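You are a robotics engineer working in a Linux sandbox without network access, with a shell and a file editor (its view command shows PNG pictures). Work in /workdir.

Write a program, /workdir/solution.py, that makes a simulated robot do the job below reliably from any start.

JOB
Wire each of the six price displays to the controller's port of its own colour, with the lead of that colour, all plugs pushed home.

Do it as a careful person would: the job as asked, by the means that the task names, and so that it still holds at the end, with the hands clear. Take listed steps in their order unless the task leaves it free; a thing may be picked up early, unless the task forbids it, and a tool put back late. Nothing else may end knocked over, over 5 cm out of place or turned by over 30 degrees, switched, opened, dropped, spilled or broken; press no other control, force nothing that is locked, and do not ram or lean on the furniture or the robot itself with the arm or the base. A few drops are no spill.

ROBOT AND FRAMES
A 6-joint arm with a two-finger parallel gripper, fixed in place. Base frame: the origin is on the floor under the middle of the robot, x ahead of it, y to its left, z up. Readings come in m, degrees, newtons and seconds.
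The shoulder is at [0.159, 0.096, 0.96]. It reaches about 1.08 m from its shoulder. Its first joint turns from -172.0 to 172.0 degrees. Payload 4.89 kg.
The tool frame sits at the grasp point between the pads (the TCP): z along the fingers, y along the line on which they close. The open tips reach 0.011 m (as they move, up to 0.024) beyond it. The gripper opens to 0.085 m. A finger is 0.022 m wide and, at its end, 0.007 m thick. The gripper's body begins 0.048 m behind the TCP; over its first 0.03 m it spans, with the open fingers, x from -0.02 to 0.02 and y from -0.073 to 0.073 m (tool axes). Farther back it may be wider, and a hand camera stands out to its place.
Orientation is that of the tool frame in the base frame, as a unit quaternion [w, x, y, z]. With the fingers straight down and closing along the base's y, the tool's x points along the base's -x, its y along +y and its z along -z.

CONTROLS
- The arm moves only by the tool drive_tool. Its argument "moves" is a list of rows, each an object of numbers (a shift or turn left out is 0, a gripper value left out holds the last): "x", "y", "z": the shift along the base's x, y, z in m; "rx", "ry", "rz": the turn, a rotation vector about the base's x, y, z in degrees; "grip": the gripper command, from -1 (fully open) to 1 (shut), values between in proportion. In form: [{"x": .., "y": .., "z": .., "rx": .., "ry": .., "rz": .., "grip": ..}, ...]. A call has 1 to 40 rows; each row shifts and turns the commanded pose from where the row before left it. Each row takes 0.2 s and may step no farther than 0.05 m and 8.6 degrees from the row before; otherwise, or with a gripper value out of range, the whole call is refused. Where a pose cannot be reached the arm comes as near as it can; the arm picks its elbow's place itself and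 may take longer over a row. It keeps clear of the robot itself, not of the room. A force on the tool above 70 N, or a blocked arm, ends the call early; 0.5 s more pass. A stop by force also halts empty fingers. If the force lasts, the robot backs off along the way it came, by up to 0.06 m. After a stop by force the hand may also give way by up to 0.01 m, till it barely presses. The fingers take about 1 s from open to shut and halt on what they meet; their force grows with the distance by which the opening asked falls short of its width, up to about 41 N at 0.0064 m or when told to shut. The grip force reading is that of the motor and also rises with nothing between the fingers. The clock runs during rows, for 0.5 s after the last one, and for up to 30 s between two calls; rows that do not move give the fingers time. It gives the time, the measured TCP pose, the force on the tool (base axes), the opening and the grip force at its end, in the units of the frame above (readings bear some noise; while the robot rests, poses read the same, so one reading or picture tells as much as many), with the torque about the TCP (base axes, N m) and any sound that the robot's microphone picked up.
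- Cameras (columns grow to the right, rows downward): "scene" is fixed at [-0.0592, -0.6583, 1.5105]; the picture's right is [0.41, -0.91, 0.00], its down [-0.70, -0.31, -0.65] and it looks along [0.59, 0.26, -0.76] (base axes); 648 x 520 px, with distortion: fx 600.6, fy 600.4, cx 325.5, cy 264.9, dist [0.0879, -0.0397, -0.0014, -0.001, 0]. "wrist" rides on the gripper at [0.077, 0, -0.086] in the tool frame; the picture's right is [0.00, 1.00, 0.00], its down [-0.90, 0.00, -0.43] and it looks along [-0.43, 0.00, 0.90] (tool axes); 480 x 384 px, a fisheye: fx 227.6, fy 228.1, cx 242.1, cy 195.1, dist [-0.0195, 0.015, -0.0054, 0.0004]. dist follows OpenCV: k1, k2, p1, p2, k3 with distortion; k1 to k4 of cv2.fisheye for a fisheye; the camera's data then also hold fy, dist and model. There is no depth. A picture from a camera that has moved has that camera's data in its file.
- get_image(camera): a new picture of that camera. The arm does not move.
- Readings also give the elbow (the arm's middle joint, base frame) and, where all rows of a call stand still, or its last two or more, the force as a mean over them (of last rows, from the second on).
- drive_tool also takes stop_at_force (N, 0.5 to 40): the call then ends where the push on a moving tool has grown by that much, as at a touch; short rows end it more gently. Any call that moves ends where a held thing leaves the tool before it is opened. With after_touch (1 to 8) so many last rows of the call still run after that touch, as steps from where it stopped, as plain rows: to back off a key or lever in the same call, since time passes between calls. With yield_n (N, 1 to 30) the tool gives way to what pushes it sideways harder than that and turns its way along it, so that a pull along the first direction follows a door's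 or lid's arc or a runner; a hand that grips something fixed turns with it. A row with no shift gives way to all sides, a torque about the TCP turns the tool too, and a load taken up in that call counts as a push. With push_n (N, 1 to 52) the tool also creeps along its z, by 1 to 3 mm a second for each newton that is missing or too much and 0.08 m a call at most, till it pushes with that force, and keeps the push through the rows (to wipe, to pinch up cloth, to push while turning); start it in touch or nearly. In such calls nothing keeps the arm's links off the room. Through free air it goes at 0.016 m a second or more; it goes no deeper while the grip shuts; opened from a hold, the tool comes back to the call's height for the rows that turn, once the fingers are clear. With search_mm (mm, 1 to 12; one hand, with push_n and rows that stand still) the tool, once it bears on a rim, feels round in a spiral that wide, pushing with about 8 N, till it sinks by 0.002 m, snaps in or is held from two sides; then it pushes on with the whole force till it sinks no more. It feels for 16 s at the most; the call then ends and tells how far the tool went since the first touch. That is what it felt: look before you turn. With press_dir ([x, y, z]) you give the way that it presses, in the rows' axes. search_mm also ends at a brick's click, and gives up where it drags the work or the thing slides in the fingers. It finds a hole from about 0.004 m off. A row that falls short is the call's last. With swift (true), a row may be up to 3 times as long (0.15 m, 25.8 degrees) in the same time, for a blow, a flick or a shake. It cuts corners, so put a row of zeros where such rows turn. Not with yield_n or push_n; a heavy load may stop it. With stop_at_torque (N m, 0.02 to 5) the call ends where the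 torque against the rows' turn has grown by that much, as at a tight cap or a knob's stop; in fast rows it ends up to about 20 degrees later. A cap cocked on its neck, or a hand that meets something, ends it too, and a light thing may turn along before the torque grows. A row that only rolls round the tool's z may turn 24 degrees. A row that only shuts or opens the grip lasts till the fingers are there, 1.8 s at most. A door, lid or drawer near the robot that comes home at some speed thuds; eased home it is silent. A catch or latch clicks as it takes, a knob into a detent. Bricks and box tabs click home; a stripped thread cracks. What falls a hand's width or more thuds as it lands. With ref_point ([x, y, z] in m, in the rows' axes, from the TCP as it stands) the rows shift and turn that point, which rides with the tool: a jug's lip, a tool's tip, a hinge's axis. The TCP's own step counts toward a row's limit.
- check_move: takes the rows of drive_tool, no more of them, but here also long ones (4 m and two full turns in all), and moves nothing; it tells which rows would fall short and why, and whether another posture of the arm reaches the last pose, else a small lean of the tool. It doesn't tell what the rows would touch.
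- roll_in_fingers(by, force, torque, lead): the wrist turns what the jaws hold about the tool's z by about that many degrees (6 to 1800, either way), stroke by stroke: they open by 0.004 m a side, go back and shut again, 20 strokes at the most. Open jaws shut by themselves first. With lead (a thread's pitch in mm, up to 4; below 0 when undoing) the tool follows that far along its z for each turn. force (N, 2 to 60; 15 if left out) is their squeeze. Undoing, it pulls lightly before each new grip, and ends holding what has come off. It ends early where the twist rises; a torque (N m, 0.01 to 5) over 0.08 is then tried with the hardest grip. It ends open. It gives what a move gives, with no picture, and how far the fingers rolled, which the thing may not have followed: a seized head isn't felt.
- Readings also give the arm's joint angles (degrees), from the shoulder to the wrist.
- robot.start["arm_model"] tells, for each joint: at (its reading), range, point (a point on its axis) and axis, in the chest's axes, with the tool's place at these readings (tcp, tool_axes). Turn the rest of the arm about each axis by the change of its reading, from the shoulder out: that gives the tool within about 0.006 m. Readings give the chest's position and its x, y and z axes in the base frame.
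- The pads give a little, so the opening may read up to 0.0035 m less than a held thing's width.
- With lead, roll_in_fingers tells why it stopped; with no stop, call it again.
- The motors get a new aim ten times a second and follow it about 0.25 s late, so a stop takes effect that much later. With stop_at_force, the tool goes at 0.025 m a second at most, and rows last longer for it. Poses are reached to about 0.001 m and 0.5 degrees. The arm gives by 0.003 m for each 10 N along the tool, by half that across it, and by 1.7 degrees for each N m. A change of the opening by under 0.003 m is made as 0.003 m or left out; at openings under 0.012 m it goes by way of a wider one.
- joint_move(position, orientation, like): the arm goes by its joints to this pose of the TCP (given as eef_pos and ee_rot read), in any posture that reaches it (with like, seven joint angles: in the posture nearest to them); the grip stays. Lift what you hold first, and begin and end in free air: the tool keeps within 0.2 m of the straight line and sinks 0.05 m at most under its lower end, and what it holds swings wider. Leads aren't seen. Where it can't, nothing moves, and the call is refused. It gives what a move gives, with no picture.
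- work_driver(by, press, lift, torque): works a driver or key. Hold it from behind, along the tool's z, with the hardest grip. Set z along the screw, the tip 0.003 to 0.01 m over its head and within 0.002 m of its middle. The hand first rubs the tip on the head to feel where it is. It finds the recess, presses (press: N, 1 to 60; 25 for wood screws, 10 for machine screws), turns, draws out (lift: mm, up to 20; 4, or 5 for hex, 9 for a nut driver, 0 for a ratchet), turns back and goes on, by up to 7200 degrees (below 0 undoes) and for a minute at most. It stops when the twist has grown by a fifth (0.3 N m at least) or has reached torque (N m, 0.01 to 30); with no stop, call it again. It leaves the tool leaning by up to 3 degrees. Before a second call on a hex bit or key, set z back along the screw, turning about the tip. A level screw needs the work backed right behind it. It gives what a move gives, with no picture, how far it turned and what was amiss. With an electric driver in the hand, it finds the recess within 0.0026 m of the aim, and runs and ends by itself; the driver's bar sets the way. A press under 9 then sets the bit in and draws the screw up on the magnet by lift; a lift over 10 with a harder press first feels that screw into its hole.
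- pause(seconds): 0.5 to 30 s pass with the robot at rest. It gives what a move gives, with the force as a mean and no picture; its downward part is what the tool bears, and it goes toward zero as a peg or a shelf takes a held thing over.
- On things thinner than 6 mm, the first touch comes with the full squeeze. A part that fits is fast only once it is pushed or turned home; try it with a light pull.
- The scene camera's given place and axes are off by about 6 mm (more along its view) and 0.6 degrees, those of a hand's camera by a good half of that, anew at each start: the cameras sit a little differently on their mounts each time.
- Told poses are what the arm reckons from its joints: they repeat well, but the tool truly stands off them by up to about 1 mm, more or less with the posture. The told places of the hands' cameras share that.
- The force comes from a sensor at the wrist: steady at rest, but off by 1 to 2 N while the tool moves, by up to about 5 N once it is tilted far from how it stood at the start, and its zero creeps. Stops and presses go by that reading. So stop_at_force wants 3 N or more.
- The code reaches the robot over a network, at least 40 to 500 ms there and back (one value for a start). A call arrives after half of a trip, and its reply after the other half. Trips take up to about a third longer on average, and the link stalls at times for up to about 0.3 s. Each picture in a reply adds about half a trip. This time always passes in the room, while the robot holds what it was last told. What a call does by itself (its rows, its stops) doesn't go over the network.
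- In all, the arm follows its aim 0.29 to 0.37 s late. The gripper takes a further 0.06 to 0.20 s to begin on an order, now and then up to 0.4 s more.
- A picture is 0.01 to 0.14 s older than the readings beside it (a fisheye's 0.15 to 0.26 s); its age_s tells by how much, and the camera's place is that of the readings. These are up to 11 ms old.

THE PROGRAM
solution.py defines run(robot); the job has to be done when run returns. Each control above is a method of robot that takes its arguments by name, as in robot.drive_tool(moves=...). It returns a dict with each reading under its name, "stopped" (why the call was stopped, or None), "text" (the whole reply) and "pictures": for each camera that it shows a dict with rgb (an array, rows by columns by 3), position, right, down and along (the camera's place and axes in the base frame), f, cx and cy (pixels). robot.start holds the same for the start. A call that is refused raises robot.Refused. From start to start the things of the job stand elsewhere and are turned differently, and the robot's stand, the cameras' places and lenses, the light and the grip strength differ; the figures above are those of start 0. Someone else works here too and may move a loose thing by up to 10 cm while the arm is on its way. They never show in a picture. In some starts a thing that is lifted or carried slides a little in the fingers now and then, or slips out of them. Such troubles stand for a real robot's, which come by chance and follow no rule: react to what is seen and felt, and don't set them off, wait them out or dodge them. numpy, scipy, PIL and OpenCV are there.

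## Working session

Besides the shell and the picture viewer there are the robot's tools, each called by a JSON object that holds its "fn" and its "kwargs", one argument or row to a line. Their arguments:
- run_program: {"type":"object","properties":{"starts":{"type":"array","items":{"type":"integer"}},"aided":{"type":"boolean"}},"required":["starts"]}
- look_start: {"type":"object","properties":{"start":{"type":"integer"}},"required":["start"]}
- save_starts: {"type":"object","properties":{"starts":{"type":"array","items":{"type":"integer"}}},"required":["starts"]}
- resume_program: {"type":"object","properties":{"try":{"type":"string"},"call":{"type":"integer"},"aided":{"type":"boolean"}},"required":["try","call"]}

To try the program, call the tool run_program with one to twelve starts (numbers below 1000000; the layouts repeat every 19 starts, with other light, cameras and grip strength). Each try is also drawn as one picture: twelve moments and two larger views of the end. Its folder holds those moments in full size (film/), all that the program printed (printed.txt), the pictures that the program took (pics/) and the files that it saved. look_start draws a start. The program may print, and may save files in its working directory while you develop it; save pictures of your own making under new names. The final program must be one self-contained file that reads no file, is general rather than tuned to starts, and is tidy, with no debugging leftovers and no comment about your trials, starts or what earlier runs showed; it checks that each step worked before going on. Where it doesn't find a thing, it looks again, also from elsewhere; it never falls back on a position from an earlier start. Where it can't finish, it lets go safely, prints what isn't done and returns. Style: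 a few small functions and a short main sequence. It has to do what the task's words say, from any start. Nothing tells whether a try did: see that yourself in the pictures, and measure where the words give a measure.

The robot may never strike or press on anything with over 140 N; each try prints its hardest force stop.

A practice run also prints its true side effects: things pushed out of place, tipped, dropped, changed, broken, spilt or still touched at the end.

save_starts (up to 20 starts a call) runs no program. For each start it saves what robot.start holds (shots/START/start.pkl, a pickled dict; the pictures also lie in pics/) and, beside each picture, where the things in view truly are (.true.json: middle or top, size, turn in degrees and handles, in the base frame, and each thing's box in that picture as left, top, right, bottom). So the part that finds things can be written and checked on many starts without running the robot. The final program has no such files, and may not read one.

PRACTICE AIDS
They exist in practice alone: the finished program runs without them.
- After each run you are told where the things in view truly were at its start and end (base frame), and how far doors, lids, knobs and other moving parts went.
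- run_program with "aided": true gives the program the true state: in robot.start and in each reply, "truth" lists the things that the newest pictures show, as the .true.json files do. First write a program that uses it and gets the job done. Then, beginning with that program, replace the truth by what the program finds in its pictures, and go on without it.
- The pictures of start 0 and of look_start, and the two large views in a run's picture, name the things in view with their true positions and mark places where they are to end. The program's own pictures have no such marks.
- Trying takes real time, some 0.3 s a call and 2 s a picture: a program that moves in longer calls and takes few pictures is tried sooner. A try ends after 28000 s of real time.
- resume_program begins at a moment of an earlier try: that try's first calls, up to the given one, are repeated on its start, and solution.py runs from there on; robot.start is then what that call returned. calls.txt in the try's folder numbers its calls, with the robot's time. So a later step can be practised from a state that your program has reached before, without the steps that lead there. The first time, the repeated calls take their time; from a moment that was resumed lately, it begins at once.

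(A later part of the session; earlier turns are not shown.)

View /workdir/v/a.png

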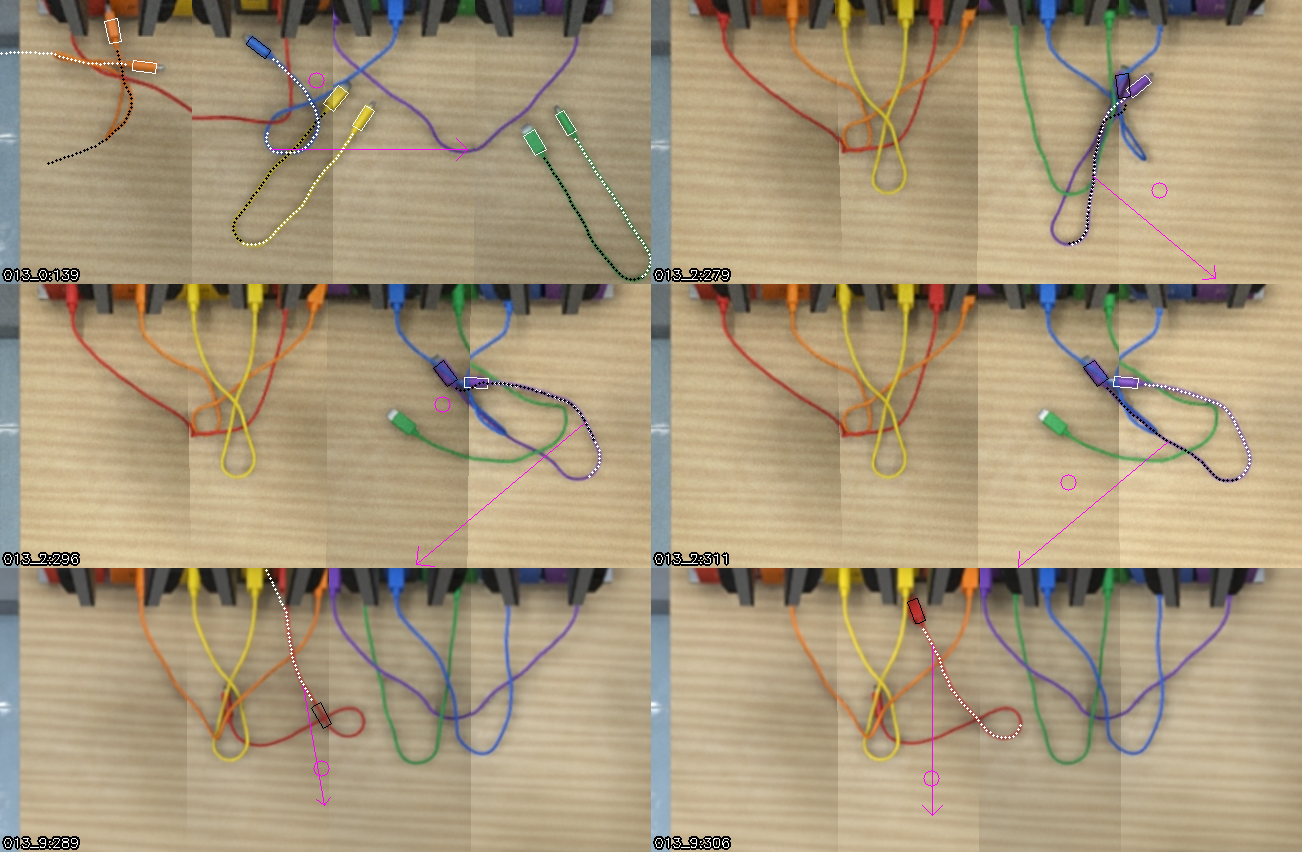

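```bash
cd /workdir && wc dev/main.py && sed -n 1,420p dev/main.py
```

```text
  938  5362 43713 dev/main.py
"""Wires six price displays to their controller, each with the lead of its own colour.

Lengths are in metres and angles in degrees. Once the rail with the displays and the controller
has been measured, everything is reckoned in the rail's frame: the origin lies amid the
controller's ports, x points into the sockets, y to the left and z up.
"""
from collections import Counter
from copy import copy
from dataclasses import dataclass, replace
from functools import cached_property
from itertools import combinations, permutations, product

import cv2
import numpy as np
from scipy.optimize import least_squares, linear_sum_assignment
from scipy.spatial.transform import Rotation

# Colours, as shares of red, green and blue: the table's, and how the leads differ from it.
WOOD = np.array([0.379, 0.343, 0.278])
TINTS = {"red": (0.190, -0.126, -0.064), "orange": (0.137, -0.021, -0.116),
         "yellow": (0.072, 0.068, -0.140), "green": (-0.162, 0.149, 0.013),
         "blue": (-0.204, -0.045, 0.249), "purple": (-0.055, -0.135, 0.190)}
COLOURS = list(TINTS)

# The rail: where its sockets lie along it, the table under it, and boxes round its parts.
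SOCKETS = ([("round", y) for y in (0.298, 0.224, 0.150, -0.150, -0.224, -0.298)]
           + [("flat", y) for y in (0.085, 0.051, 0.017, -0.017, -0.051, -0.085)])
TABLE = -0.0357
RAIL_BOXES = np.array([[(0.0, -0.108, TABLE), (0.066, 0.108, 0.031)],
                       [(0.0, -0.333, TABLE), (0.066, 0.333, 0.021)],
                       [(0.028, 0.115, TABLE), (0.066, 0.333, 0.090)],
                       [(0.028, -0.333, TABLE), (0.066, -0.115, 0.090)]])

# Where (low and high x, y) a plug may be laid, and where the hand may draw a cord to.
PLUG_ZONE = np.array([(-0.26, -0.34), (-0.075, 0.30)])
TOW_ZONE = np.array([(-0.32, -0.37), (-0.07, 0.32)])

# Poses (x, y, z, attitude) from which the hand's camera measures the rail.
RAIL_VIEWS = [(-0.04, 0.0, 0.07, (0, 20, 0)), (-0.06, 0.0, 0.055, (0, 35, 0)),
              (-0.05, 0.03, 0.08, (45, 10, 0)), (-0.05, 0.2, 0.08, (0, 20, 0)),
              (-0.04, 0.02, 0.08, (0, 10, 25)), (-0.04, -0.02, 0.08, (0, 10, -25)),
              (-0.05, -0.2, 0.08, (0, 20, 0)), (-0.05, -0.03, 0.08, (-45, 10, 0)),
              (-0.06, 0.0, 0.1, (0, -15, 0))]

# The plugs: a body, the metal pin ahead of it and the cord's sleeve behind it.
WIDTH = {"flat": 0.016, "round": 0.012}
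HEIGHT = {"flat": 0.011, "round": 0.012}
HALF_BODY, PIN, SLEEVE = 0.014, 0.009, 0.009
CORD_LENGTH, CORD_STEP = 0.38, 0.005

# The hand: the pads' half width and thickness, and how far their tips reach beyond the TCP.
HALF_PAD, PAD, TIP = 0.011, 0.007, 0.024
HAND_DOWN = np.diag([-1.0, 1.0, -1.0])
AHEAD, LEFT, UP = np.eye(3)

# The arm: the wrist's offset to the side, its two links, and how far the arm may stretch.
ARM_SIDE, ARM_LINK, ARM_TOOL, ARM_REACH = 0.1333, 0.1, 0.242, 0.805

SAFE = 0.07  # a height of the TCP at which the fingers clear the sockets and all cords


class Trouble(Exception):
    """A step didn't work."""


# ---------------------------------------------------------------- geometry

def attitude(heading, pitch=0.0, roll=0.0):
    """Axes (ahead, left, up) after a turn, a roll about the heading and a lift of the nose."""
    return Rotation.from_euler("ZXY", [heading, roll, -pitch], degrees=True).as_matrix()


def angles(axes):
    """The heading, pitch and roll that `attitude` turns into these axes."""
    heading, roll, dip = Rotation.from_matrix(axes).as_euler("ZXY", degrees=True)
    return np.array([heading, -dip, roll])


def wrap(angle):
    return (angle + 180) % 360 - 180


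def grid(xs, ys, zs):
    """All points with these coordinates, one to a row."""
    return np.stack(np.meshgrid(xs, ys, zs, indexing="ij"), -1).reshape(-1, 3)


def level(heading):
    """Level unit vectors (x, y) for one heading or many."""
    return np.stack([np.cos(np.radians(heading)), np.sin(np.radians(heading))], -1)


def bearing(way):
    return np.degrees(np.arctan2(way[..., 1], way[..., 0]))


def ring(x, radius, count=12):
    turn = np.arange(count) * 2 * np.pi / count
    return np.c_[np.full(count, x), radius * np.cos(turn), radius * np.sin(turn)]


def hits_box(start, rays, box):
    """Which rays from `start` meet the box (its low and its high corner)."""
    ends = [(corner - start).astype(np.float32) / (rays + 1e-9) for corner in box]
    return np.maximum(np.minimum(*ends).max(-1), 0) < np.maximum(*ends).min(-1)


@dataclass
class Plug:
    colour: str
    kind: str
    pos: np.ndarray
    att: np.ndarray
    misfit: float = 0.0
    view: "View" = None
    cord: np.ndarray = None

    @property
    def name(self):
        return self.colour, self.kind

    @property
    def axes(self):
        return attitude(*self.att)

    def place(self, points):
        return self.pos + np.asarray(points) @ self.axes.T

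    def parts(self):
        """Corner points of the body and of the sleeve."""
        if self.kind == "flat":
            body = grid([-1, 1], [-1, 1], [-1, 1]) * [HALF_BODY, 0.0078, 0.0053]
        else:
            body = np.r_[ring(-HALF_BODY, 0.006), ring(HALF_BODY, 0.006)]
        sleeve = np.r_[ring(-HALF_BODY, 0.004, 8), ring(-HALF_BODY - SLEEVE, 0.0027, 8)]
        return self.place(body), self.place(sleeve)


# ---------------------------------------------------------------- pictures

def colour_shift(rgb):
    """For each pixel, how its shares of red, green and blue differ from the table's."""
    smooth = cv2.GaussianBlur(rgb.astype(np.float32), (0, 0), 0.7) + 3
    shares = smooth / smooth.sum(-1, keepdims=True)
    sample = shares[::4, ::4].reshape(-1, 3)
    wooden = sample[np.linalg.norm(sample - WOOD, axis=1) < 0.04]
    return shares - (np.median(wooden, 0) if len(wooden) > 100 else WOOD).astype(np.float32)


class View:
    """A picture with its camera, placed in the frame (x, y, z, heading) and with its mount's
    error (a shift and a rotation vector, in the camera's axes) put right."""

    def __init__(self, picture, frame=np.zeros(4), mount=np.zeros(6)):
        self.picture = picture
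        axes = np.c_[picture["right"], picture["down"], picture["along"]]
        back = attitude(frame[3]).T
        self.pos = back @ (picture["position"] + axes @ mount[:3] - frame[:3])
        self.axes = back @ axes @ Rotation.from_rotvec(mount[3:], degrees=True).as_matrix()
        self.focal = np.array([picture["f"], picture.get("fy", picture["f"])])
        self.centre = np.array([picture["cx"], picture["cy"]])
        self.fisheye = picture.get("model") == "fisheye"
        self.dist = np.array(picture.get("dist", np.zeros(5)), float)
        self.blind = np.zeros(picture["rgb"].shape[:2], np.float32)

    @cached_property
    def colours(self):
        """For each pixel and each of the six colours, how surely (0 to 1) the pixel shows it."""
        rgb, tints = self.picture["rgb"], np.array(list(TINTS.values()), np.float32)
        size = np.linalg.norm(tints, axis=1)
        along = colour_shift(rgb) @ (tints.T / size)
        nearest = (along == along.max(-1, keepdims=True)) & (rgb.sum(-1, keepdims=True) > 66)
        return np.clip((along / size - 0.33) / 0.24, 0, 1) * nearest

    @cached_property
    def bare(self):
        """The pixels that show the bare table."""
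        return np.linalg.norm(colour_shift(self.picture["rgb"]), axis=-1) < 0.06

    def within(self, origin, axes):
        """The same view, for points that are given in another frame."""
        view = copy(self)
        view.pos, view.axes = (self.pos - origin) @ axes, axes.T @ self.axes
        return view

    def project(self, points):
        x, y, z = np.moveaxis((np.asarray(points) - self.pos) @ self.axes, -1, 0)
        k = self.dist
        if self.fisheye:
            r = np.hypot(x, y) + 1e-12
            t = np.arctan2(r, z)
            scale = t * np.polyval([*k[3::-1], 1], t * t) / r
            u, v = x * scale, y * scale
        else:
            x, y = np.clip(np.array([x, y]) / np.maximum(z, 1e-6), -1.2, 1.2)
            r2 = x * x + y * y
            scale = np.polyval([k[4], k[1], k[0], 1], r2)
            u = x * scale + 2 * k[2] * x * y + k[3] * (r2 + 2 * x * x)
            v = y * scale + 2 * k[3] * x * y + k[2] * (r2 + 2 * y * y)
        return np.stack([u, v], -1) * self.focal + self.centre

    def rays(self, pixels):
        """Unit directions in which these pixels look."""
        lens = np.c_[np.r_[np.diag(self.focal), [[0, 0]]], [*self.centre, 1]]
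        undistort = cv2.fisheye.undistortPoints if self.fisheye else cv2.undistortPoints
        flat = undistort(np.asarray(pixels, float).reshape(-1, 1, 2), lens, self.dist)[:, 0]
        rays = np.c_[flat, np.ones(len(flat))] @ self.axes.T
        return rays / np.linalg.norm(rays, axis=1, keepdims=True)

    def sample(self, layers, points, outside=0.0):
        """The picture's layers at the places where these points (rows by columns) show."""
        pixels = self.project(points).astype(np.float32)
        return np.dstack([cv2.remap(layer, pixels, None, cv2.INTER_LINEAR, borderValue=outside)
                          for layer in cv2.split(layers.astype(np.float32))]).squeeze()

    def block(self, boxes, origin=np.zeros(3), axes=np.eye(3)):
        """Marks as blind what these boxes hide, and the lens's dark rim."""
        rows, columns = self.blind.shape
        pixels = np.mgrid[0:columns:2, 0:rows:2].T.reshape(-1, 2) + 0.5
        hidden = np.linalg.norm((pixels - self.centre) / self.focal, axis=1) > 1.0
        rays = (self.rays(pixels) @ axes).astype(np.float32)
        for box in boxes:
            hidden |= hits_box((self.pos - origin) @ axes, rays, box)
        hidden = cv2.resize(hidden.reshape(-1, (columns + 1) // 2).astype(np.float32),
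                            (columns, rows))
        self.blind = np.maximum(self.blind, cv2.dilate(hidden, np.ones((3, 3))))


# ---------------------------------------------------------------- finding plugs

def depth_in(view, parts, pixels):
    """How far (in pixels) each pixel lies inside the outline of the convex parts."""
    depths = []
    for part in parts:
        hull = cv2.convexHull(view.project(part).astype(np.float32))[:, 0].astype(float)
        edges = np.roll(hull, -1, 0) - hull
        inward = edges[:, ::-1] * [-1, 1] / (np.linalg.norm(edges, axis=1, keepdims=True) + 1e-9)
        depths.append((pixels @ inward.T - (hull * inward).sum(1)).min(1))
    return np.max(depths, 0)


def patch(view, plug, margin):
    """The pixels on the plug and round it, which of them show its colour and which could."""
    margin *= view.focal[0] / np.linalg.norm(plug.pos - view.pos)
    body = plug.parts()[:1]
    corners, limit = view.project(body[0]), np.array(view.blind.shape[::-1]) - 1
    low, high = np.clip([corners.min(0) - margin, corners.max(0) + margin], 0, limit).astype(int)
    pixels = np.mgrid[low[0]:high[0] + 1, low[1]:high[1] + 1].reshape(2, -1).T
    pixels = pixels[depth_in(view, body, pixels) > -margin]
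    colours, blind = view.colours[pixels[:, 1], pixels[:, 0]], view.blind[pixels[:, 1], pixels[:, 0]]
    own = colours[:, COLOURS.index(plug.colour)]
    return pixels, own, (1 - blind) * (1 - 0.8 * (colours.sum(1) - own))


def fit_plug(views, plug, slack):
    """Fits the plug's outline to the views. `slack` tells how far it may be off along its own
    axes and in heading, pitch and roll. The misfit is a share of the plug's area."""
    slack = np.array(slack, float)
    free = slack > 0
    patches = [(view, *patch(view, plug, 0.005)) for view in views]

    def moved(x):
        change = np.zeros(6)
        change[free] = x * slack[free]
        return replace(plug, pos=plug.place(change[:3]), att=plug.att + change[3:])

    def outlines(x):
        parts = moved(x).parts()
        return [0.5 + 0.5 * np.tanh(1.3 * depth_in(view, parts, pixels))
                for view, pixels, *_ in patches]

    def errors(x):
        return np.concatenate([(inside - own) * seen for inside, (*_, own, seen)
                               in zip(outlines(x), patches)] + [1.5 * x])

    def slopes(x):
        here = errors(x)
        return np.array([(errors(x + step) - here) / 0.02 for step in 0.02 * np.eye(len(x))]).T

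    fit = least_squares(errors, np.zeros(free.sum()), slopes, max_nfev=15, xtol=1e-3, ftol=1e-3)
    area = sum(inside.sum() for inside in outlines(fit.x)) + 1
    shown = sum((inside * own * seen).sum()
                for inside, (*_, own, seen) in zip(outlines(fit.x), patches))
    misfit = min(2 * fit.cost / (shown + 1), 1.0) + max(0.0, 0.6 - shown / area)
    return replace(moved(fit.x), misfit=misfit)


def plug_templates():
    """Weights that pick out a plug with its cord, seen from above at 1 mm a pixel."""
    offsets = grid(np.arange(-32, 33), np.arange(-32, 33), [0])
    templates = []
    for heading in range(0, 360, 10):
        x, y, _ = (offsets @ attitude(heading)).T
        y = abs(y)
        zones = [(0.7, (abs(x) < 13) & (y < 5)), (0.3, (x < -14) & (x > -29) & (y < 1.6)),
                 (-0.4, (abs(x) < 13) & (y > 11) & (y < 15)),
                 (-0.4, (x > 17) & (x < 25) & (y < 6)),
                 (-0.4, (x < -18) & (x > -27) & (y > 5) & (y < 9))]
        weights = sum(weight * zone / zone.sum() for weight, zone in zones)
        templates.append((heading, weights.reshape(65, 65).astype(np.float32)))
    return templates


TEMPLATES = plug_templates()


class Table:
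    """The colours on the table, from above at 1 mm a cell, pieced together from several views."""
    CORNER, SIZE = np.array([-0.40, -0.48]), (460, 960)

    def __init__(self, views):
        xs, ys = (low + 0.001 * np.arange(size) for low, size in zip(self.CORNER, self.SIZE))
        self.cells = grid(xs, ys, [TABLE + 0.005]).reshape(*self.SIZE, 3)
        far = np.array([np.linalg.norm(self.cells - view.pos, axis=-1)
                        + view.sample(view.blind, self.cells, 1.0) for view in views])
        self.views, self.source, self.blind = views, far.argmin(0), far.min(0) > 0.9
        layers = sum(view.sample(np.dstack([view.colours, view.bare]), self.cells)
                     * ((self.source == k) & ~self.blind)[..., None] for k, view in enumerate(views))
        self.colours, self.bare = layers[..., :-1], layers[..., -1] > 0.5

    def index(self, points):
        """The cells in which these points lie, as an index."""
        cells = np.rint((np.asarray(points)[..., :2] - self.CORNER) * 1000).astype(int)
        return tuple(np.moveaxis(np.clip(cells, 0, np.array(self.SIZE) - 1), -1, 0))

    def layer(self, colour):
        return np.ascontiguousarray(self.colours[..., COLOURS.index(colour)])


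def trace_cord(table, plug):
    """Points along the plug's cord from its sleeve on, followed under other cords too."""
    own = table.layer(plug.colour)
    hidden = 0.5 * np.maximum(table.colours.sum(-1) - own, table.blind)
    shown = cv2.GaussianBlur(np.maximum(own, hidden), (0, 0), 0.8)
    turns = np.array([-26, -14, -6, 0, 6, 14, 26])
    paths = plug.place([[(-HALF_BODY - SLEEVE, 0, 0)]])[..., :2]
    headings, scores = plug.att[:1] + 180, np.zeros(1)
    for _ in range(int(CORD_LENGTH / CORD_STEP)):
        parents = np.repeat(np.arange(len(paths)), len(turns))
        headings = (headings[:, None] + turns).ravel()
        ends = paths[parents, -1] + CORD_STEP * level(headings)
        scores = (scores[:, None] - (turns / 45) ** 2).ravel() + shown[table.index(ends)]
        order = np.argsort(-scores)
        keys = np.rint(np.c_[ends / 0.002, headings / 12])[order] @ (1e6, 1e3, 1)
        keep = order[np.sort(np.unique(keys, return_index=True)[1])[:120]]
        paths = np.concatenate([paths[parents[keep]], ends[keep, None]], 1)
        headings, scores = headings[keep], scores[keep]
    return paths[0]


def cordless(table, plug):
    """How little (0 to 1) the first stretch of the plug's cord looks like a thin cord."""
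    own, points = table.layer(plug.colour), plug.cord[1:25]
    side = 0.005 * level(bearing(plug.cord[2:26] - plug.cord[:24]) + 90)
    beside = np.minimum(own[table.index(points + side)], own[table.index(points - side)])
    return 1 - np.clip(np.mean(own[table.index(points)] - beside) / 0.6, 0, 1)


def find_plugs(table, colour, kinds):
    """The likeliest places of these plugs of a lead; the misfit tells how doubtful each is."""
    scores = np.array([cv2.filter2D(table.layer(colour), -1, weights) for _, weights in TEMPLATES])
    best, options = scores.max(0), []
    while len(options) < 4 and best.max() > (0.42 if len(options) >= len(kinds) else 0.25):
        cell = np.unravel_index(best.argmax(), best.shape)
        cv2.circle(best, (int(cell[1]), int(cell[0])), 12, 0, -1)
        view, heading = table.views[table.source[cell]], TEMPLATES[scores[:, cell[0], cell[1]].argmax()][0]
        fits = [fit_plug([view], Plug(colour, kind, table.cells[cell] + 0.0007 * UP,
                                      np.array([wrap(heading), 0.0, 0.0]), view=view),
                         (0.005, 0.005, 0, 15, 0, 0)) for kind in kinds]
        likeliest = min(fits, key=lambda fit: fit.misfit)
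        likeliest.cord = trace_cord(table, likeliest)
        doubt = 0.5 * cordless(table, likeliest)
        options.append([replace(fit, misfit=fit.misfit + doubt, cord=likeliest.cord) for fit in fits])
    if not options:
        return []
    chosen = linear_sum_assignment([[np.tanh(3 * fit.misfit) for fit in fits] for fits in options])
    return [options[row][column] for row, column in zip(*chosen)]


# ---------------------------------------------------------------- the hand

def hand_shell():
    """Points on the outside of the nearly shut hand and of its camera, in its own frame."""
    heights = np.arange(-TIP, 0.12, 0.008)
    long = np.interp(heights, (0.0, 0.022, 0.06, 0.078), (0.011, 0.014, 0.02, 0.042))
    wide = np.interp(heights, (0.005, 0.022, 0.06), (0.02, 0.045, 0.068))
    edge = np.linspace(-1, 1, 7)
    return np.concatenate([grid(x * edge[::3], y * edge, [z]) for x, y, z in zip(long, wide, heights)]
                          + [grid((-0.097, -0.077, -0.055), (-0.02, 0, 0.02), (0.068, 0.09, 0.11))])


SHELL = hand_shell()


class Hand:
    """The robot's hand in the rail's frame. At the attitude (0, 0, 0) its fingers point down,
    with the camera behind them."""

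    def __init__(self, robot):
        self.robot, self.reply = robot, robot.start
        self.frame, self.mount = np.zeros(4), np.zeros(6)
        self.base = np.add(robot.start["chest position"], robot.start["arm_model"]["point"][0])
        self.wired = {}
        self.heard = ""

    @property
    def pos(self):
        return (self.reply["eef_pos"] - self.frame[:3]) @ attitude(self.frame[3])

    @property
    def axes(self):
        tool = Rotation.from_quat(np.roll(self.reply["ee_rot"], -1)).as_matrix()
        return attitude(self.frame[3]).T @ tool @ HAND_DOWN

    @property
    def att(self):
        """The attitude, with the heading counted as far round as the wrist is wound."""
        heading, pitch, roll = angles(self.axes)
        wound = self.reply["joint angles"][0] - self.reply["joint angles"][-1] - self.frame[3]
        return np.array([wound + wrap(heading - wound), pitch, roll])
```

```bash
cd /workdir && sed -n 420,1100p dev/main.py
```

```text
        return np.array([wound + wrap(heading - wound), pitch, roll])

    @property
    def opening(self):
        return self.reply["opening"]

    @property
    def boxes(self):
        """Boxes round the rail's parts and the plugs that are wired."""
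        size = np.array([(-HALF_BODY - SLEEVE, -0.009, -0.007), (HALF_BODY, 0.009, 0.007)])
        return np.array([*RAIL_BOXES, *(seat.pos + size for seat in self.wired.values())])

    def fits(self, pos, att):
        """Whether the hand reaches this pose and stays out of the boxes and from under them."""
        points, boxes = (pos + SHELL @ attitude(*att).T)[:, None], self.boxes
        inside = (points > boxes[:, 0] - (0.002, 0.002, 1)) & (points < boxes[:, 1] + 0.002)
        return not inside.all(-1).any() and self.reaches(pos, att)

    def reaches(self, pos, att):
        """Whether the arm is long enough for this pose, and the wrist can wind that far."""
        turn = attitude(self.frame[3])
        up = turn @ attitude(*att)[:, 2]
        wrist = self.frame[:3] + turn @ pos + ARM_TOOL * up - self.base
        swing = bearing(wrist) - np.degrees(np.arcsin(min(1.0, ARM_SIDE / np.hypot(*wrist[:2]))))
        out, side, _ = attitude(swing).T
        link = np.cross(side, up)
        joint = wrist - ARM_LINK * link / np.linalg.norm(link)
        return (np.hypot(joint @ out, joint[2]) < ARM_REACH
                and abs(swing - att[0] - self.frame[3]) < 168)

    def drive(self, rows, **options):
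        self.reply = self.robot.drive_tool(moves=rows, **options)
        self.heard += f" {self.reply.get('heard') or ''}"

    def move(self, pos, att=None, step=0.04, **options):
        """Goes straight to the pose, and tells whether it got there."""
        turn, start, axes = attitude(self.frame[3]), self.att, self.axes
        way, change = turn @ (pos - self.pos), np.zeros(3) if att is None else att - start
        count = int(max(min(np.linalg.norm(way) / step, 38), np.linalg.norm(change) / 7.5)) + 1
        rows, gone = [], np.zeros(3)
        for share in np.linspace(0, 1, count + 1)[1:]:
            shift = np.round(share * way - gone, 4)
            spin = Rotation.from_matrix(attitude(*(start + share * change)) @ axes.T)
            spin = np.round(turn @ spin.as_rotvec(degrees=True), 1)
            axes = Rotation.from_rotvec(spin @ turn, degrees=True).as_matrix() @ axes
            gone += shift
            rows.append(dict(zip(("x", "y", "z", "rx", "ry", "rz"), np.r_[shift, spin].tolist())))
        rows.append({})
        for first in range(0, len(rows), 40):
            self.drive(rows[first:first + 40], **options)
            if self.reply["stopped"]:
                break
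        return np.linalg.norm(pos - self.pos) < 0.003

    def travel(self, pos, att):
        """Goes to a pose over the things on the table, rising first if it has to."""
        if self.pos[2] < SAFE - 0.025:
            self.move(np.r_[self.pos[:2], SAFE])
        self.move(pos, att)

    def grip(self, opening):
        self.drive([{"grip": float(np.clip(1 - 2 * opening / 0.085, -1, 1))}])

    def photo(self):
        return self.robot.get_image(camera="wrist")["pictures"]["wrist"]

    def look(self):
        """A view from the hand, with what the rail and the fingers hide marked as blind."""
        view = View(self.photo(), self.frame, self.mount)
        half = self.opening / 2
        view.block(self.boxes)
        view.block(np.array([[(-0.011, half, -TIP), (0.011, half + 0.008, 0.02)],
                             [(-0.011, -half - 0.008, -TIP), (0.011, -half, 0.02)],
                             [(-0.02, -0.075, 0.02), (0.02, 0.075, 0.08)]]), self.pos, self.axes)
        return view

    def look_from(self, pos, att=(0, 0, 0)):
        """A view from this pose, or from as near to it as the arm reaches."""
        pos = np.array(pos, float)
        home = (self.base - self.frame[:3]) @ attitude(self.frame[3])
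        for _ in range(30):
            if not self.reaches(pos, att):
                pos[:2] += 0.01 * (home - pos)[:2] / np.linalg.norm((home - pos)[:2])
        self.travel(pos, att)
        return self.look()


# ---------------------------------------------------------------- measuring the rail

def colour_patches():
    """For each socket, points on the coloured patches over it and round it."""
    spread = {"round": (0.020, 0.020, -0.005), "flat": (0.006, 0.030, 0.010)}
    return np.array([[(x, y + side * spread[kind][0], z) for side in (-1, 1)
                      for x, z in ((0.014, spread[kind][1]), (0.0, spread[kind][2]))]
                     for kind, y in SOCKETS])


def rail_guesses(view):
    """Frames (x, y, z, heading) in which two thick patches of colour would be two displays."""
    spots = []
    for layer in np.moveaxis(view.colours > 0.5, -1, 0):
        thick = cv2.morphologyEx(layer.astype(np.uint8), cv2.MORPH_OPEN, np.ones((5, 5)))
        _, _, stats, centres = cv2.connectedComponentsWithStats(thick)
        spots += list(centres[1:][np.argsort(-stats[1:, cv2.CC_STAT_AREA])[:4]])
    rays = [ray / -ray[2] for ray in view.rays(spots) if ray[2] < -0.2] if spots else []
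    displays = [y for kind, y in SOCKETS if kind == "round"]
    guesses = []
    for (left, right), (high, low) in product(permutations(rays, 2), combinations(displays, 2)):
        span = np.linalg.norm(left - right) + 1e-9
        along = (left - right) / span
        ahead = np.array([along[1], -along[0], 0])
        origin = view.pos + left * (high - low) / span - high * along - 0.01 * ahead - 0.015 * UP
        if origin @ ahead > 0 and np.hypot(*origin[:2]) < 1.2 and 0.4 < origin[2] < 1.2:
            guesses.append([*origin, bearing(ahead)])
    return np.array(guesses)


def spot_rail(picture):
    """The rail's frame, roughly, from the twelve patches of colour; None if they don't show."""
    view, patches = View(picture), colour_patches()
    layers = [cv2.GaussianBlur(view.colours[..., k], (0, 0), 1.5) for k in range(6)]

    def score(frames):
        turns = Rotation.from_euler("z", frames[:, 3:], degrees=True).as_matrix()
        points = frames[:, None, :3] + patches.reshape(-1, 3) @ turns.transpose(0, 2, 1)
        pixels = view.project(points).astype(np.float32)
        shown = np.stack([cv2.remap(layer, pixels, None, cv2.INTER_LINEAR) for layer in layers])
        return shown.reshape(6, len(frames), 2, 6, -1).mean(-1).max(-1).sum((0, 2))

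    frames = rail_guesses(view)
    if len(frames) == 0:
        return None
    rng = np.random.default_rng(0)
    for spread in (1, 1, 1, 1, 0.5, 0.5, 0.5):
        best = frames[np.argsort(-score(frames))[:50]]
        steps = rng.normal(size=(1500, 5)) * spread * [0.005, 0.005, 0.003, 1.5, 0.02]
        trials = best[rng.integers(len(best), size=len(steps))] + steps[:, :4]
        trials[:, :3] += steps[:, 4:] * (trials[:, :3] - view.pos)
        frames = np.r_[best, trials]
    return best.mean(0) if score(best.mean(0, keepdims=True))[0] > 7 else None


def find_hole(view, kind, y, reach):
    """The pixel that shows the middle of a socket's hole, sought within `reach`; or None."""
    way = y * LEFT - view.pos
    column, row = view.project(y * LEFT) - view.centre
    in_sight = -180 < row < 25 and np.hypot(column, row) < 215 or abs(column) < 55 > abs(row + 20) / 2.5
    if not in_sight or not 0.4 * np.linalg.norm(way) < way[0] or np.linalg.norm(way) > 0.28:
        return None
    step, half = 0.00025, np.array((36, 22) if kind == "flat" else (24, 24))
    across, up = step * np.mgrid[-half[0]:half[0] + 1, -half[1]:half[1] + 1]
    rim = (abs(across) > 0.0068) | (abs(up) > 0.003) if kind == "flat" else np.hypot(across, up) > 0.0032
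    ys, zs = (step * np.arange(-size, size + 1) for size in half + int(reach / step))
    face = grid([0], y + ys, zs).reshape(len(ys), len(zs), 3)
    match = cv2.matchTemplate(view.sample(view.picture["rgb"].max(-1), face),
                              cv2.GaussianBlur(rim.astype(np.float32), (0, 0), 3),
                              cv2.TM_CCOEFF_NORMED)
    best = np.array(np.unravel_index(match.argmax(), match.shape))
    return view.project(face[tuple(best + half)]) if match.max() > 0.7 else None


def fit_rail(pictures, frame):
    """The rail's frame and the error of the camera's mount, from the holes in the pictures."""
    state = np.r_[frame, np.zeros(6)]
    for reach in (0.012, 0.005, 0.002):
        holes = [(picture, y, find_hole(View(picture, state[:4], state[4:]), kind, y, reach))
                 for picture in pictures for kind, y in SOCKETS]
        holes = [hole for hole in holes if hole[2] is not None]
        if len(holes) < 25:
            raise Trouble("the sockets don't show")

        def errors(x):
            views = {id(picture): View(picture, x[:4], x[4:]) for picture in pictures}
            return np.concatenate([views[id(picture)].project(y * LEFT) - pixel
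                                   for picture, y, pixel in holes] + [x[4:7] * 100, x[7:]])

        fit = least_squares(errors, state, loss="soft_l1", f_scale=0.4, x_scale="jac")
        state = fit.x
    if np.median(abs(fit.fun)) > 0.6:
        raise Trouble("the sockets don't fit the rail")
    return state[:4], state[4:]


def read_seats(views):
    """Each plug as it is to sit, by colour and kind, from the colours round the sockets."""
    patches = colour_patches()
    votes = sum(view.sample(view.colours, patches).sum(1) for view in views)
    seats = {}
    for group in (slice(0, 6), slice(6, 12)):
        _, colours = linear_sum_assignment(votes[group], maximize=True)
        for (kind, y), k in zip(SOCKETS[group], colours):
            seats[COLOURS[k], kind] = Plug(COLOURS[k], kind, np.array([-HALF_BODY, y, 0]), np.zeros(3))
    return seats


def search_rail(hand):
    """The rail's rough frame, from the scene camera or else from the hand's, swung round."""
    frame = spot_rail(hand.robot.start["pictures"]["scene"])
    for swing in (-45, -75, -15, 15, 45, 75):
        if frame is None:
            hand.frame = np.zeros(4)
            hand.move(hand.base + attitude(swing) @ (0.5, 0, 0.2), (swing, 10, 0))
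            frame = spot_rail(hand.photo())
    if frame is None:
        raise Trouble("the rail isn't in sight")
    return frame


def measure_rail(hand):
    """Sets the hand's frame to the rail's, corrects the camera's mount and gives the seats."""
    hand.frame = search_rail(hand)
    hand.move(np.array([-0.1, 0, max(hand.pos[2], 0.22)]), (0, 10, 0))
    for height in (0.17, 0.13, 0.21, 0.15):
        hand.move(np.array([-0.09, 0, height]), (0, 10, 0))
        frame = spot_rail(hand.photo())
        if frame is not None:
            hand.frame = frame
            break
    else:
        raise Trouble("the rail doesn't show from above")
    pictures = []
    for *pos, att in RAIL_VIEWS:
        hand.move(np.array(pos), att)
        pictures.append(hand.photo())
    hand.frame, hand.mount = fit_rail(pictures, hand.frame)
    return read_seats([View(picture, hand.frame, hand.mount) for picture in pictures])


# ---------------------------------------------------------------- planning

def plan_grip(hand, point, headings, gap):
    """A pose that puts the pads' front edge over `point` and their tips `gap` above the table,
    as upright as can be; None if the hand doesn't fit there."""
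    for pitch, heading, turns in product((5, 9, 14, 20, 26), headings, (0, -360, 360)):
        att = np.array([wrap(heading) + turns, pitch, 0])
        axes = attitude(*att)
        pos = np.r_[point[:2], TABLE + gap + 2 * HALF_PAD * axes[2, 0]] - axes @ (HALF_PAD, 0, -TIP)
        if hand.reaches(pos + 0.05 * UP, att) and hand.fits(pos, att):
            return pos, att
    return None


def crowding(view, plug):
    """How much of other leads (in square millimetres) lies on the plug, and how much of any
    lies beside it, where the pads would go."""
    anything = view.colours.sum(-1) * (1 - view.blind)
    others = anything * (view.colours[..., COLOURS.index(plug.colour)] == 0)
    for part in plug.parts():
        hull = cv2.convexHull(np.rint(view.project(part)).astype(np.int32))
        cv2.fillConvexPoly(anything, hull, 0)
        cv2.polylines(anything, [hull], True, 0, 3)
    half = 500 * WIDTH[plug.kind]
    lanes = np.arange(half + 1, half + 11.5)
    top = grid(np.arange(-14, 14), np.arange(1.5 - half, half - 1), [5]) / 1000
    sides = grid(np.arange(-14, 12), np.r_[lanes, -lanes], [-2]) / 1000
    return (view.sample(others, plug.place(top)[None]).sum(),
            view.sample(anything, plug.place(sides)[None]).sum())


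def plug_grip(hand, plug, view):
    """The pose for taking the plug by its sides, above the cords if any lie beside it; None if
    it can't be taken where it lies."""
    on_top, beside = crowding(view, plug)
    if on_top > 15 or beside > 160 or plug.misfit > 0.3:
        return None
    return plan_grip(hand, plug.place((HALF_BODY - 0.004, 0, 0)), plug.att[:1],
                     0.0042 if beside > 10 else 0.0006)


def next_lead(table, plugs, seats):
    """The colour to wire next, such that few leads are drawn from under others, and few plugs
    end under wired cords."""
    colours = sorted({plug.colour for plug in plugs})
    harm = Counter()
    for colour, plug in product(colours, plugs):
        ends = np.array([seats[colour, kind].place((-0.04, 0, 0))[:2] for kind in WIDTH])
        depth = np.sqrt(0.17 ** 2 - (ends[0, 1] - ends[1, 1]) ** 2 / 4)
        loop = np.linspace(ends, ends.mean(0) - (depth, 0), 20).reshape(-1, 2)
        gap = np.linalg.norm(loop - plug.pos[:2], axis=1).min()
        harm[colour, plug.colour] += np.exp(-(gap / 0.035) ** 2)
        lying_on = table.layer(colour)[table.index(plug.cord[:40])].sum()
        harm[plug.colour, colour] += min(lying_on, 1.0)
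    return min(permutations(colours),
               key=lambda order: sum(harm[pair] for pair in combinations(order, 2)))[0]


def free_room(table, plug):
    """For each cell, how far it is (up to 4 cm) from all but the plug and its own near cord."""
    line = np.array(table.index(np.r_[[plug.place((HALF_BODY, 0, 0))[:2]], plug.cord[:20]]))
    near = cv2.polylines(np.zeros(table.SIZE, np.uint8), [line[::-1].T.astype(np.int32)], False, 1, 24)
    others = table.colours.sum(-1) - table.layer(plug.colour) > 0.3
    free = table.bare | (near > 0) & ~others & ~table.blind
    return np.minimum(cv2.distanceTransform(free.astype(np.uint8), cv2.DIST_L2, 3) / 1000, 0.04)


def cord_grips(hand, table, plug, rng):
    """Places on the plug's cord that the hand can take, the best first: each as the number of
    its point and the hand's pose."""
    own, anything = table.layer(plug.colour), table.colours.sum(-1) + table.blind
    lanes = grid(np.arange(-12, 13), np.r_[-16:-3, 4:17], [0]) / 1000
    places = []
    for k in range(2, 50):
        heading = bearing(plug.cord[k - 2] - plug.cord[k + 2])
        clutter = anything[table.index(plug.cord[k] + (lanes @ attitude(heading).T)[:, :2])].sum()
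        missing = 1 - own[table.index(plug.cord[k - 2:k + 3])].mean()
        places.append((clutter / 15 + 8 * missing + k / 8 + rng.random(), k, heading))
    for _, k, heading in sorted(places):
        for way in (heading, heading + 180):
            grip = plan_grip(hand, plug.cord[k] + HALF_PAD * level(way), [way], 0.0002)
            if grip:
                yield k, grip


def plan_tow(hand, table, plug, seats, rng):
    """Where to take the plug's cord and where to draw it, so that the plug ends lying free."""
    room = free_room(table, plug)
    courses, lengths = (part.ravel() for part in np.mgrid[0:360:10, 0.04:0.3:0.015])
    for _, (k, (pos, att)) in zip(range(12), cord_grips(hand, table, plug, rng)):
        ends = plug.cord[k] + lengths[:, None] * level(courses)
        places, leash = np.tile(plug.pos[:2], (len(ends), 1)), HALF_BODY + SLEEVE + k * CORD_STEP
        for point in np.linspace(plug.cord[k], ends, 20):
            span = np.linalg.norm(places - point, axis=1, keepdims=True)
            places = point + (places - point) * np.minimum(1, leash / span)
        headings = bearing(places - ends)
        costs = (-100 * room[table.index(places)] + 4 * lengths + abs(headings) / 90
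                 + 30 * np.maximum(0.05 - np.linalg.norm(places - plug.pos[:2], axis=1), 0)
                 + 0.5 * rng.random(len(ends)))
        allowed = inside(ends, TOW_ZONE) & inside(places, PLUG_ZONE)
        for other in (seat for seat in hand.wired.values() if seat.colour == plug.colour):
            allowed &= (np.linalg.norm(ends - other.place((-0.04, 0, 0))[:2], axis=1)
                        < CORD_LENGTH - k * CORD_STEP - 0.07)
        for j in [j for j in np.argsort(costs) if allowed[j]][:30]:
            turn = wrap(headings[j] - bearing(plug.cord[k - 2] - plug.cord[k + 2]))
            end = np.r_[ends[j] + (pos[:2] - plug.cord[k]), pos[2]], att + (turn, 0, 0)
            if hand.fits(*end) and plan_grip(hand, places[j], [headings[j]], 0.001):
                return (pos, att), end, places[j]
    raise Trouble("its cord can't be taken either")


def inside(points, zone):
    return np.all((points > zone[0]) & (points < zone[1]), axis=-1)


# ---------------------------------------------------------------- handling

def survey(hand):
    stops = [(-0.12, y, 0.17) for y in (0.25, 0.08, -0.09, -0.26)]
    return Table([hand.look_from(stop) for stop in stops[::1 if hand.pos[1] > 0 else -1]])


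def close_on(hand, pos, att):
    """Lowers the fingers gently to the pose and shuts them."""
    hand.move(pos + 0.022 * UP, att)
    hand.move(pos, att, step=0.005, stop_at_force=4)
    if hand.pos[2] > pos[2] + 0.005:
        raise Trouble("the fingers came down on something")
    hand.grip(0)


def let_go(hand):
    """Opens the fingers a little and lifts them clear."""
    hand.grip(max(hand.opening + 0.007, 0.014))
    hand.move(np.r_[hand.pos[:2], max(hand.pos[2], SAFE)] - 0.008 * AHEAD)


def tow(hand, table, plug, seats, rng):
    """Draws the plug by its cord to where it lies free."""
    start, end, _ = plan_tow(hand, table, plug, seats, rng)
    hand.grip(0.017)
    hand.travel(start[0] + 0.06 * UP, start[1])
    close_on(hand, *start)
    if not 0.001 < hand.opening < 0.005:
        raise Trouble("the fingers missed its cord")
    if (hand.move(start[0] + 0.02 * UP, stop_at_force=5)
            and hand.move(0.15 * start[0] + 0.85 * end[0] + 0.02 * UP, end[1], stop_at_force=5)):
        hand.move(end[0] + 0.004 * UP, step=0.005, stop_at_force=5)
    let_go(hand)


def pick_up(hand, plug):
    """Takes the plug by its sides, and gives its pose in the hand's frame."""
    pos, att = plug_grip(hand, plug, plug.view)
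    hand.grip(WIDTH[plug.kind] + 0.007)
    hand.travel(pos + 0.05 * UP, att)
    view = hand.look()
    propped = crowding(view, plug)[1] > 10
    plug = fit_plug([plug.view, view], plug, (0.003, 0.003, 0.001 * propped, 6, 3 * propped, 0))
    grip = plug_grip(hand, plug, view)
    if grip is None:
        raise Trouble("from close by it doesn't lie free")
    close_on(hand, *grip)
    check_hold(hand, plug)
    return replace(plug, pos=(plug.pos - hand.pos) @ hand.axes * [1, 0, 1],
                   att=np.array([0, plug.att[1] - hand.att[1], 0]))


def check_hold(hand, plug):
    if abs(hand.opening - WIDTH[plug.kind] + 0.0003) > 0.001:
        raise Trouble("the fingers don't hold it by its sides")


def see_held(hand, held):
    """The held plug's pose as the camera sees it. Its tilt shows poorly, so only a large change
    of that is believed."""
    view = View(hand.photo(), hand.frame, hand.mount).within(hand.pos, hand.axes)
    shifted = fit_plug([view], held, (0.004, 0.002, 0, 0, 0, 0))
    tilted = fit_plug([view], shifted, (0.004, 0.002, 0, 0, 8, 0))
    held = tilted if abs(tilted.att[1] - held.att[1]) > 8 else shifted
    if held.misfit > 0.35 or not -30 < held.att[1] < 2 or not -0.002 < held.pos[0] < 0.012:
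        raise Trouble("it sits badly in the fingers")
    return held


def pose_for(hand, held, seat, offset):
    """The hand's pose that sets the held plug level, at this offset from its seat. Where the arm
    is too short for that, it leans to the side about a round plug."""
    for roll in (0, 10, 20, 30, -10, -20, -30, 0) if seat.kind == "round" else (0,):
        att = np.array([0, -held.att[1], roll])
        pos = seat.pos - attitude(*att) @ held.pos
        if hand.reaches(pos + 0.02 * UP, att):
            break
    return pos + offset, att


def push_home(hand, held):
    """Feels for the hole and pushes, rocking the plug if it jams. Tells whether it snapped in."""
    turn = attitude(hand.frame[3])

    def push(rows, **options):
        pin = turn @ hand.axes @ held.place((HALF_BODY + 0.006, 0, 0))
        hand.drive(rows, push_n=22, press_dir=turn[:, 0].tolist(), ref_point=pin.tolist(), **options)
        return "snap" in str(hand.reply.get("heard"))

    if push([{}] * 3, search_mm=5):
        return True
    if (hand.pos + hand.axes @ held.pos)[0] < -HALF_BODY - PIN + 0.0005:
        return False
    for dip in (4, 4, -12, -4, -4):
        row = dict(zip(("rx", "ry"), (np.sign(dip) * turn[:2, 1]).tolist()))
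        if push([row] * abs(dip)):
            return True
    return False


def plug_in(hand, held, seat):
    """Carries the held plug to its socket and pushes it home."""
    hand.move(np.r_[hand.pos[:2], 0.05], stop_at_force=6)
    for _ in range(2):
        if not hand.move(*pose_for(hand, held, seat, (-0.1, 0, 0.025)), stop_at_force=6):
            raise Trouble("its cord is caught")
        check_hold(hand, held)
        held = see_held(hand, held)
        hand.move(*pose_for(hand, held, seat, (-0.019, 0, 0.02)))
        hand.move(*pose_for(hand, held, seat, (-PIN - 0.005, 0, 0)))
        if push_home(hand, held):
            hand.wired[seat.name] = seat
            return
        hand.move(hand.pos - 0.02 * AHEAD, step=0.005)
    raise Trouble("it doesn't go in")


def put_down(hand, table, plug):
    """Lays what the fingers hold on a free spot near by, and lets go."""
    if hand.opening > 0.002 and hand.reply["finger_force"] > 10 and hand.pos[2] > 0.005:
        costs = np.linalg.norm(table.cells - hand.pos, axis=-1) - 4 * free_room(table, plug)
        costs[~inside(table.cells[..., :2], PLUG_ZONE)] = 9
        spot = table.cells.reshape(-1, 3)[costs.argmin()]
        pos, att = plan_grip(hand, spot, [0], 0.003) or (np.r_[hand.pos[:2], 0], hand.att)
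        hand.move(np.r_[pos[:2], hand.pos[2]], att, stop_at_force=6)
        hand.move(np.r_[hand.pos[:2], pos[2]], step=0.005, stop_at_force=4)
    let_go(hand)


def next_plug(hand, table, seats):
    """The plug to wire next: that of a lead begun, or else the flat one of the best lead."""
    todo = [name for name in seats if name not in hand.wired]
    begun = [name for name in todo if any(name[0] == colour for colour, _ in hand.wired)]
    names = begun or todo
    plugs = [plug for colour in {colour for colour, _ in names}
             for plug in find_plugs(table, colour, [k for c, k in names if c == colour])]
    if not plugs:
        raise Trouble("no plug is in sight")
    colour = next_lead(table, plugs, seats)
    return min((plug for plug in plugs if plug.colour == colour),
               key=lambda plug: (plug_grip(hand, plug, plug.view) is None, plug.kind))


def wire_all(hand, seats):
    rng, tries, stuck = np.random.default_rng(0), 0, None
    while len(hand.wired) < len(seats) and tries < 30:
        tries += 1
        table = survey(hand)
        plug = next_plug(hand, table, seats)
        try:
            if plug.name == stuck or plug_grip(hand, plug, plug.view) is None:
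                stuck = None
                tow(hand, table, plug, seats, rng)
            else:
                stuck = plug.name
                plug_in(hand, pick_up(hand, plug), seats[plug.name])
                let_go(hand)
        except Trouble as trouble:
            print(*plug.name, "plug:", trouble)
            put_down(hand, table, plug)


def run(robot):
    hand = Hand(robot)
    try:
        seats = measure_rail(hand)
        wire_all(hand, seats)
        for y in (0.224, 0, -0.224):
            hand.look_from((0.04, y, 0.135))
        survey(hand)
    except Trouble as trouble:
        print("Stopped:", trouble)
    todo = [name for name in product(COLOURS, WIDTH) if name not in hand.wired]
    if todo:
        print("Not plugged in:", ", ".join(f"{colour} {kind} plug" for colour, kind in todo))
```

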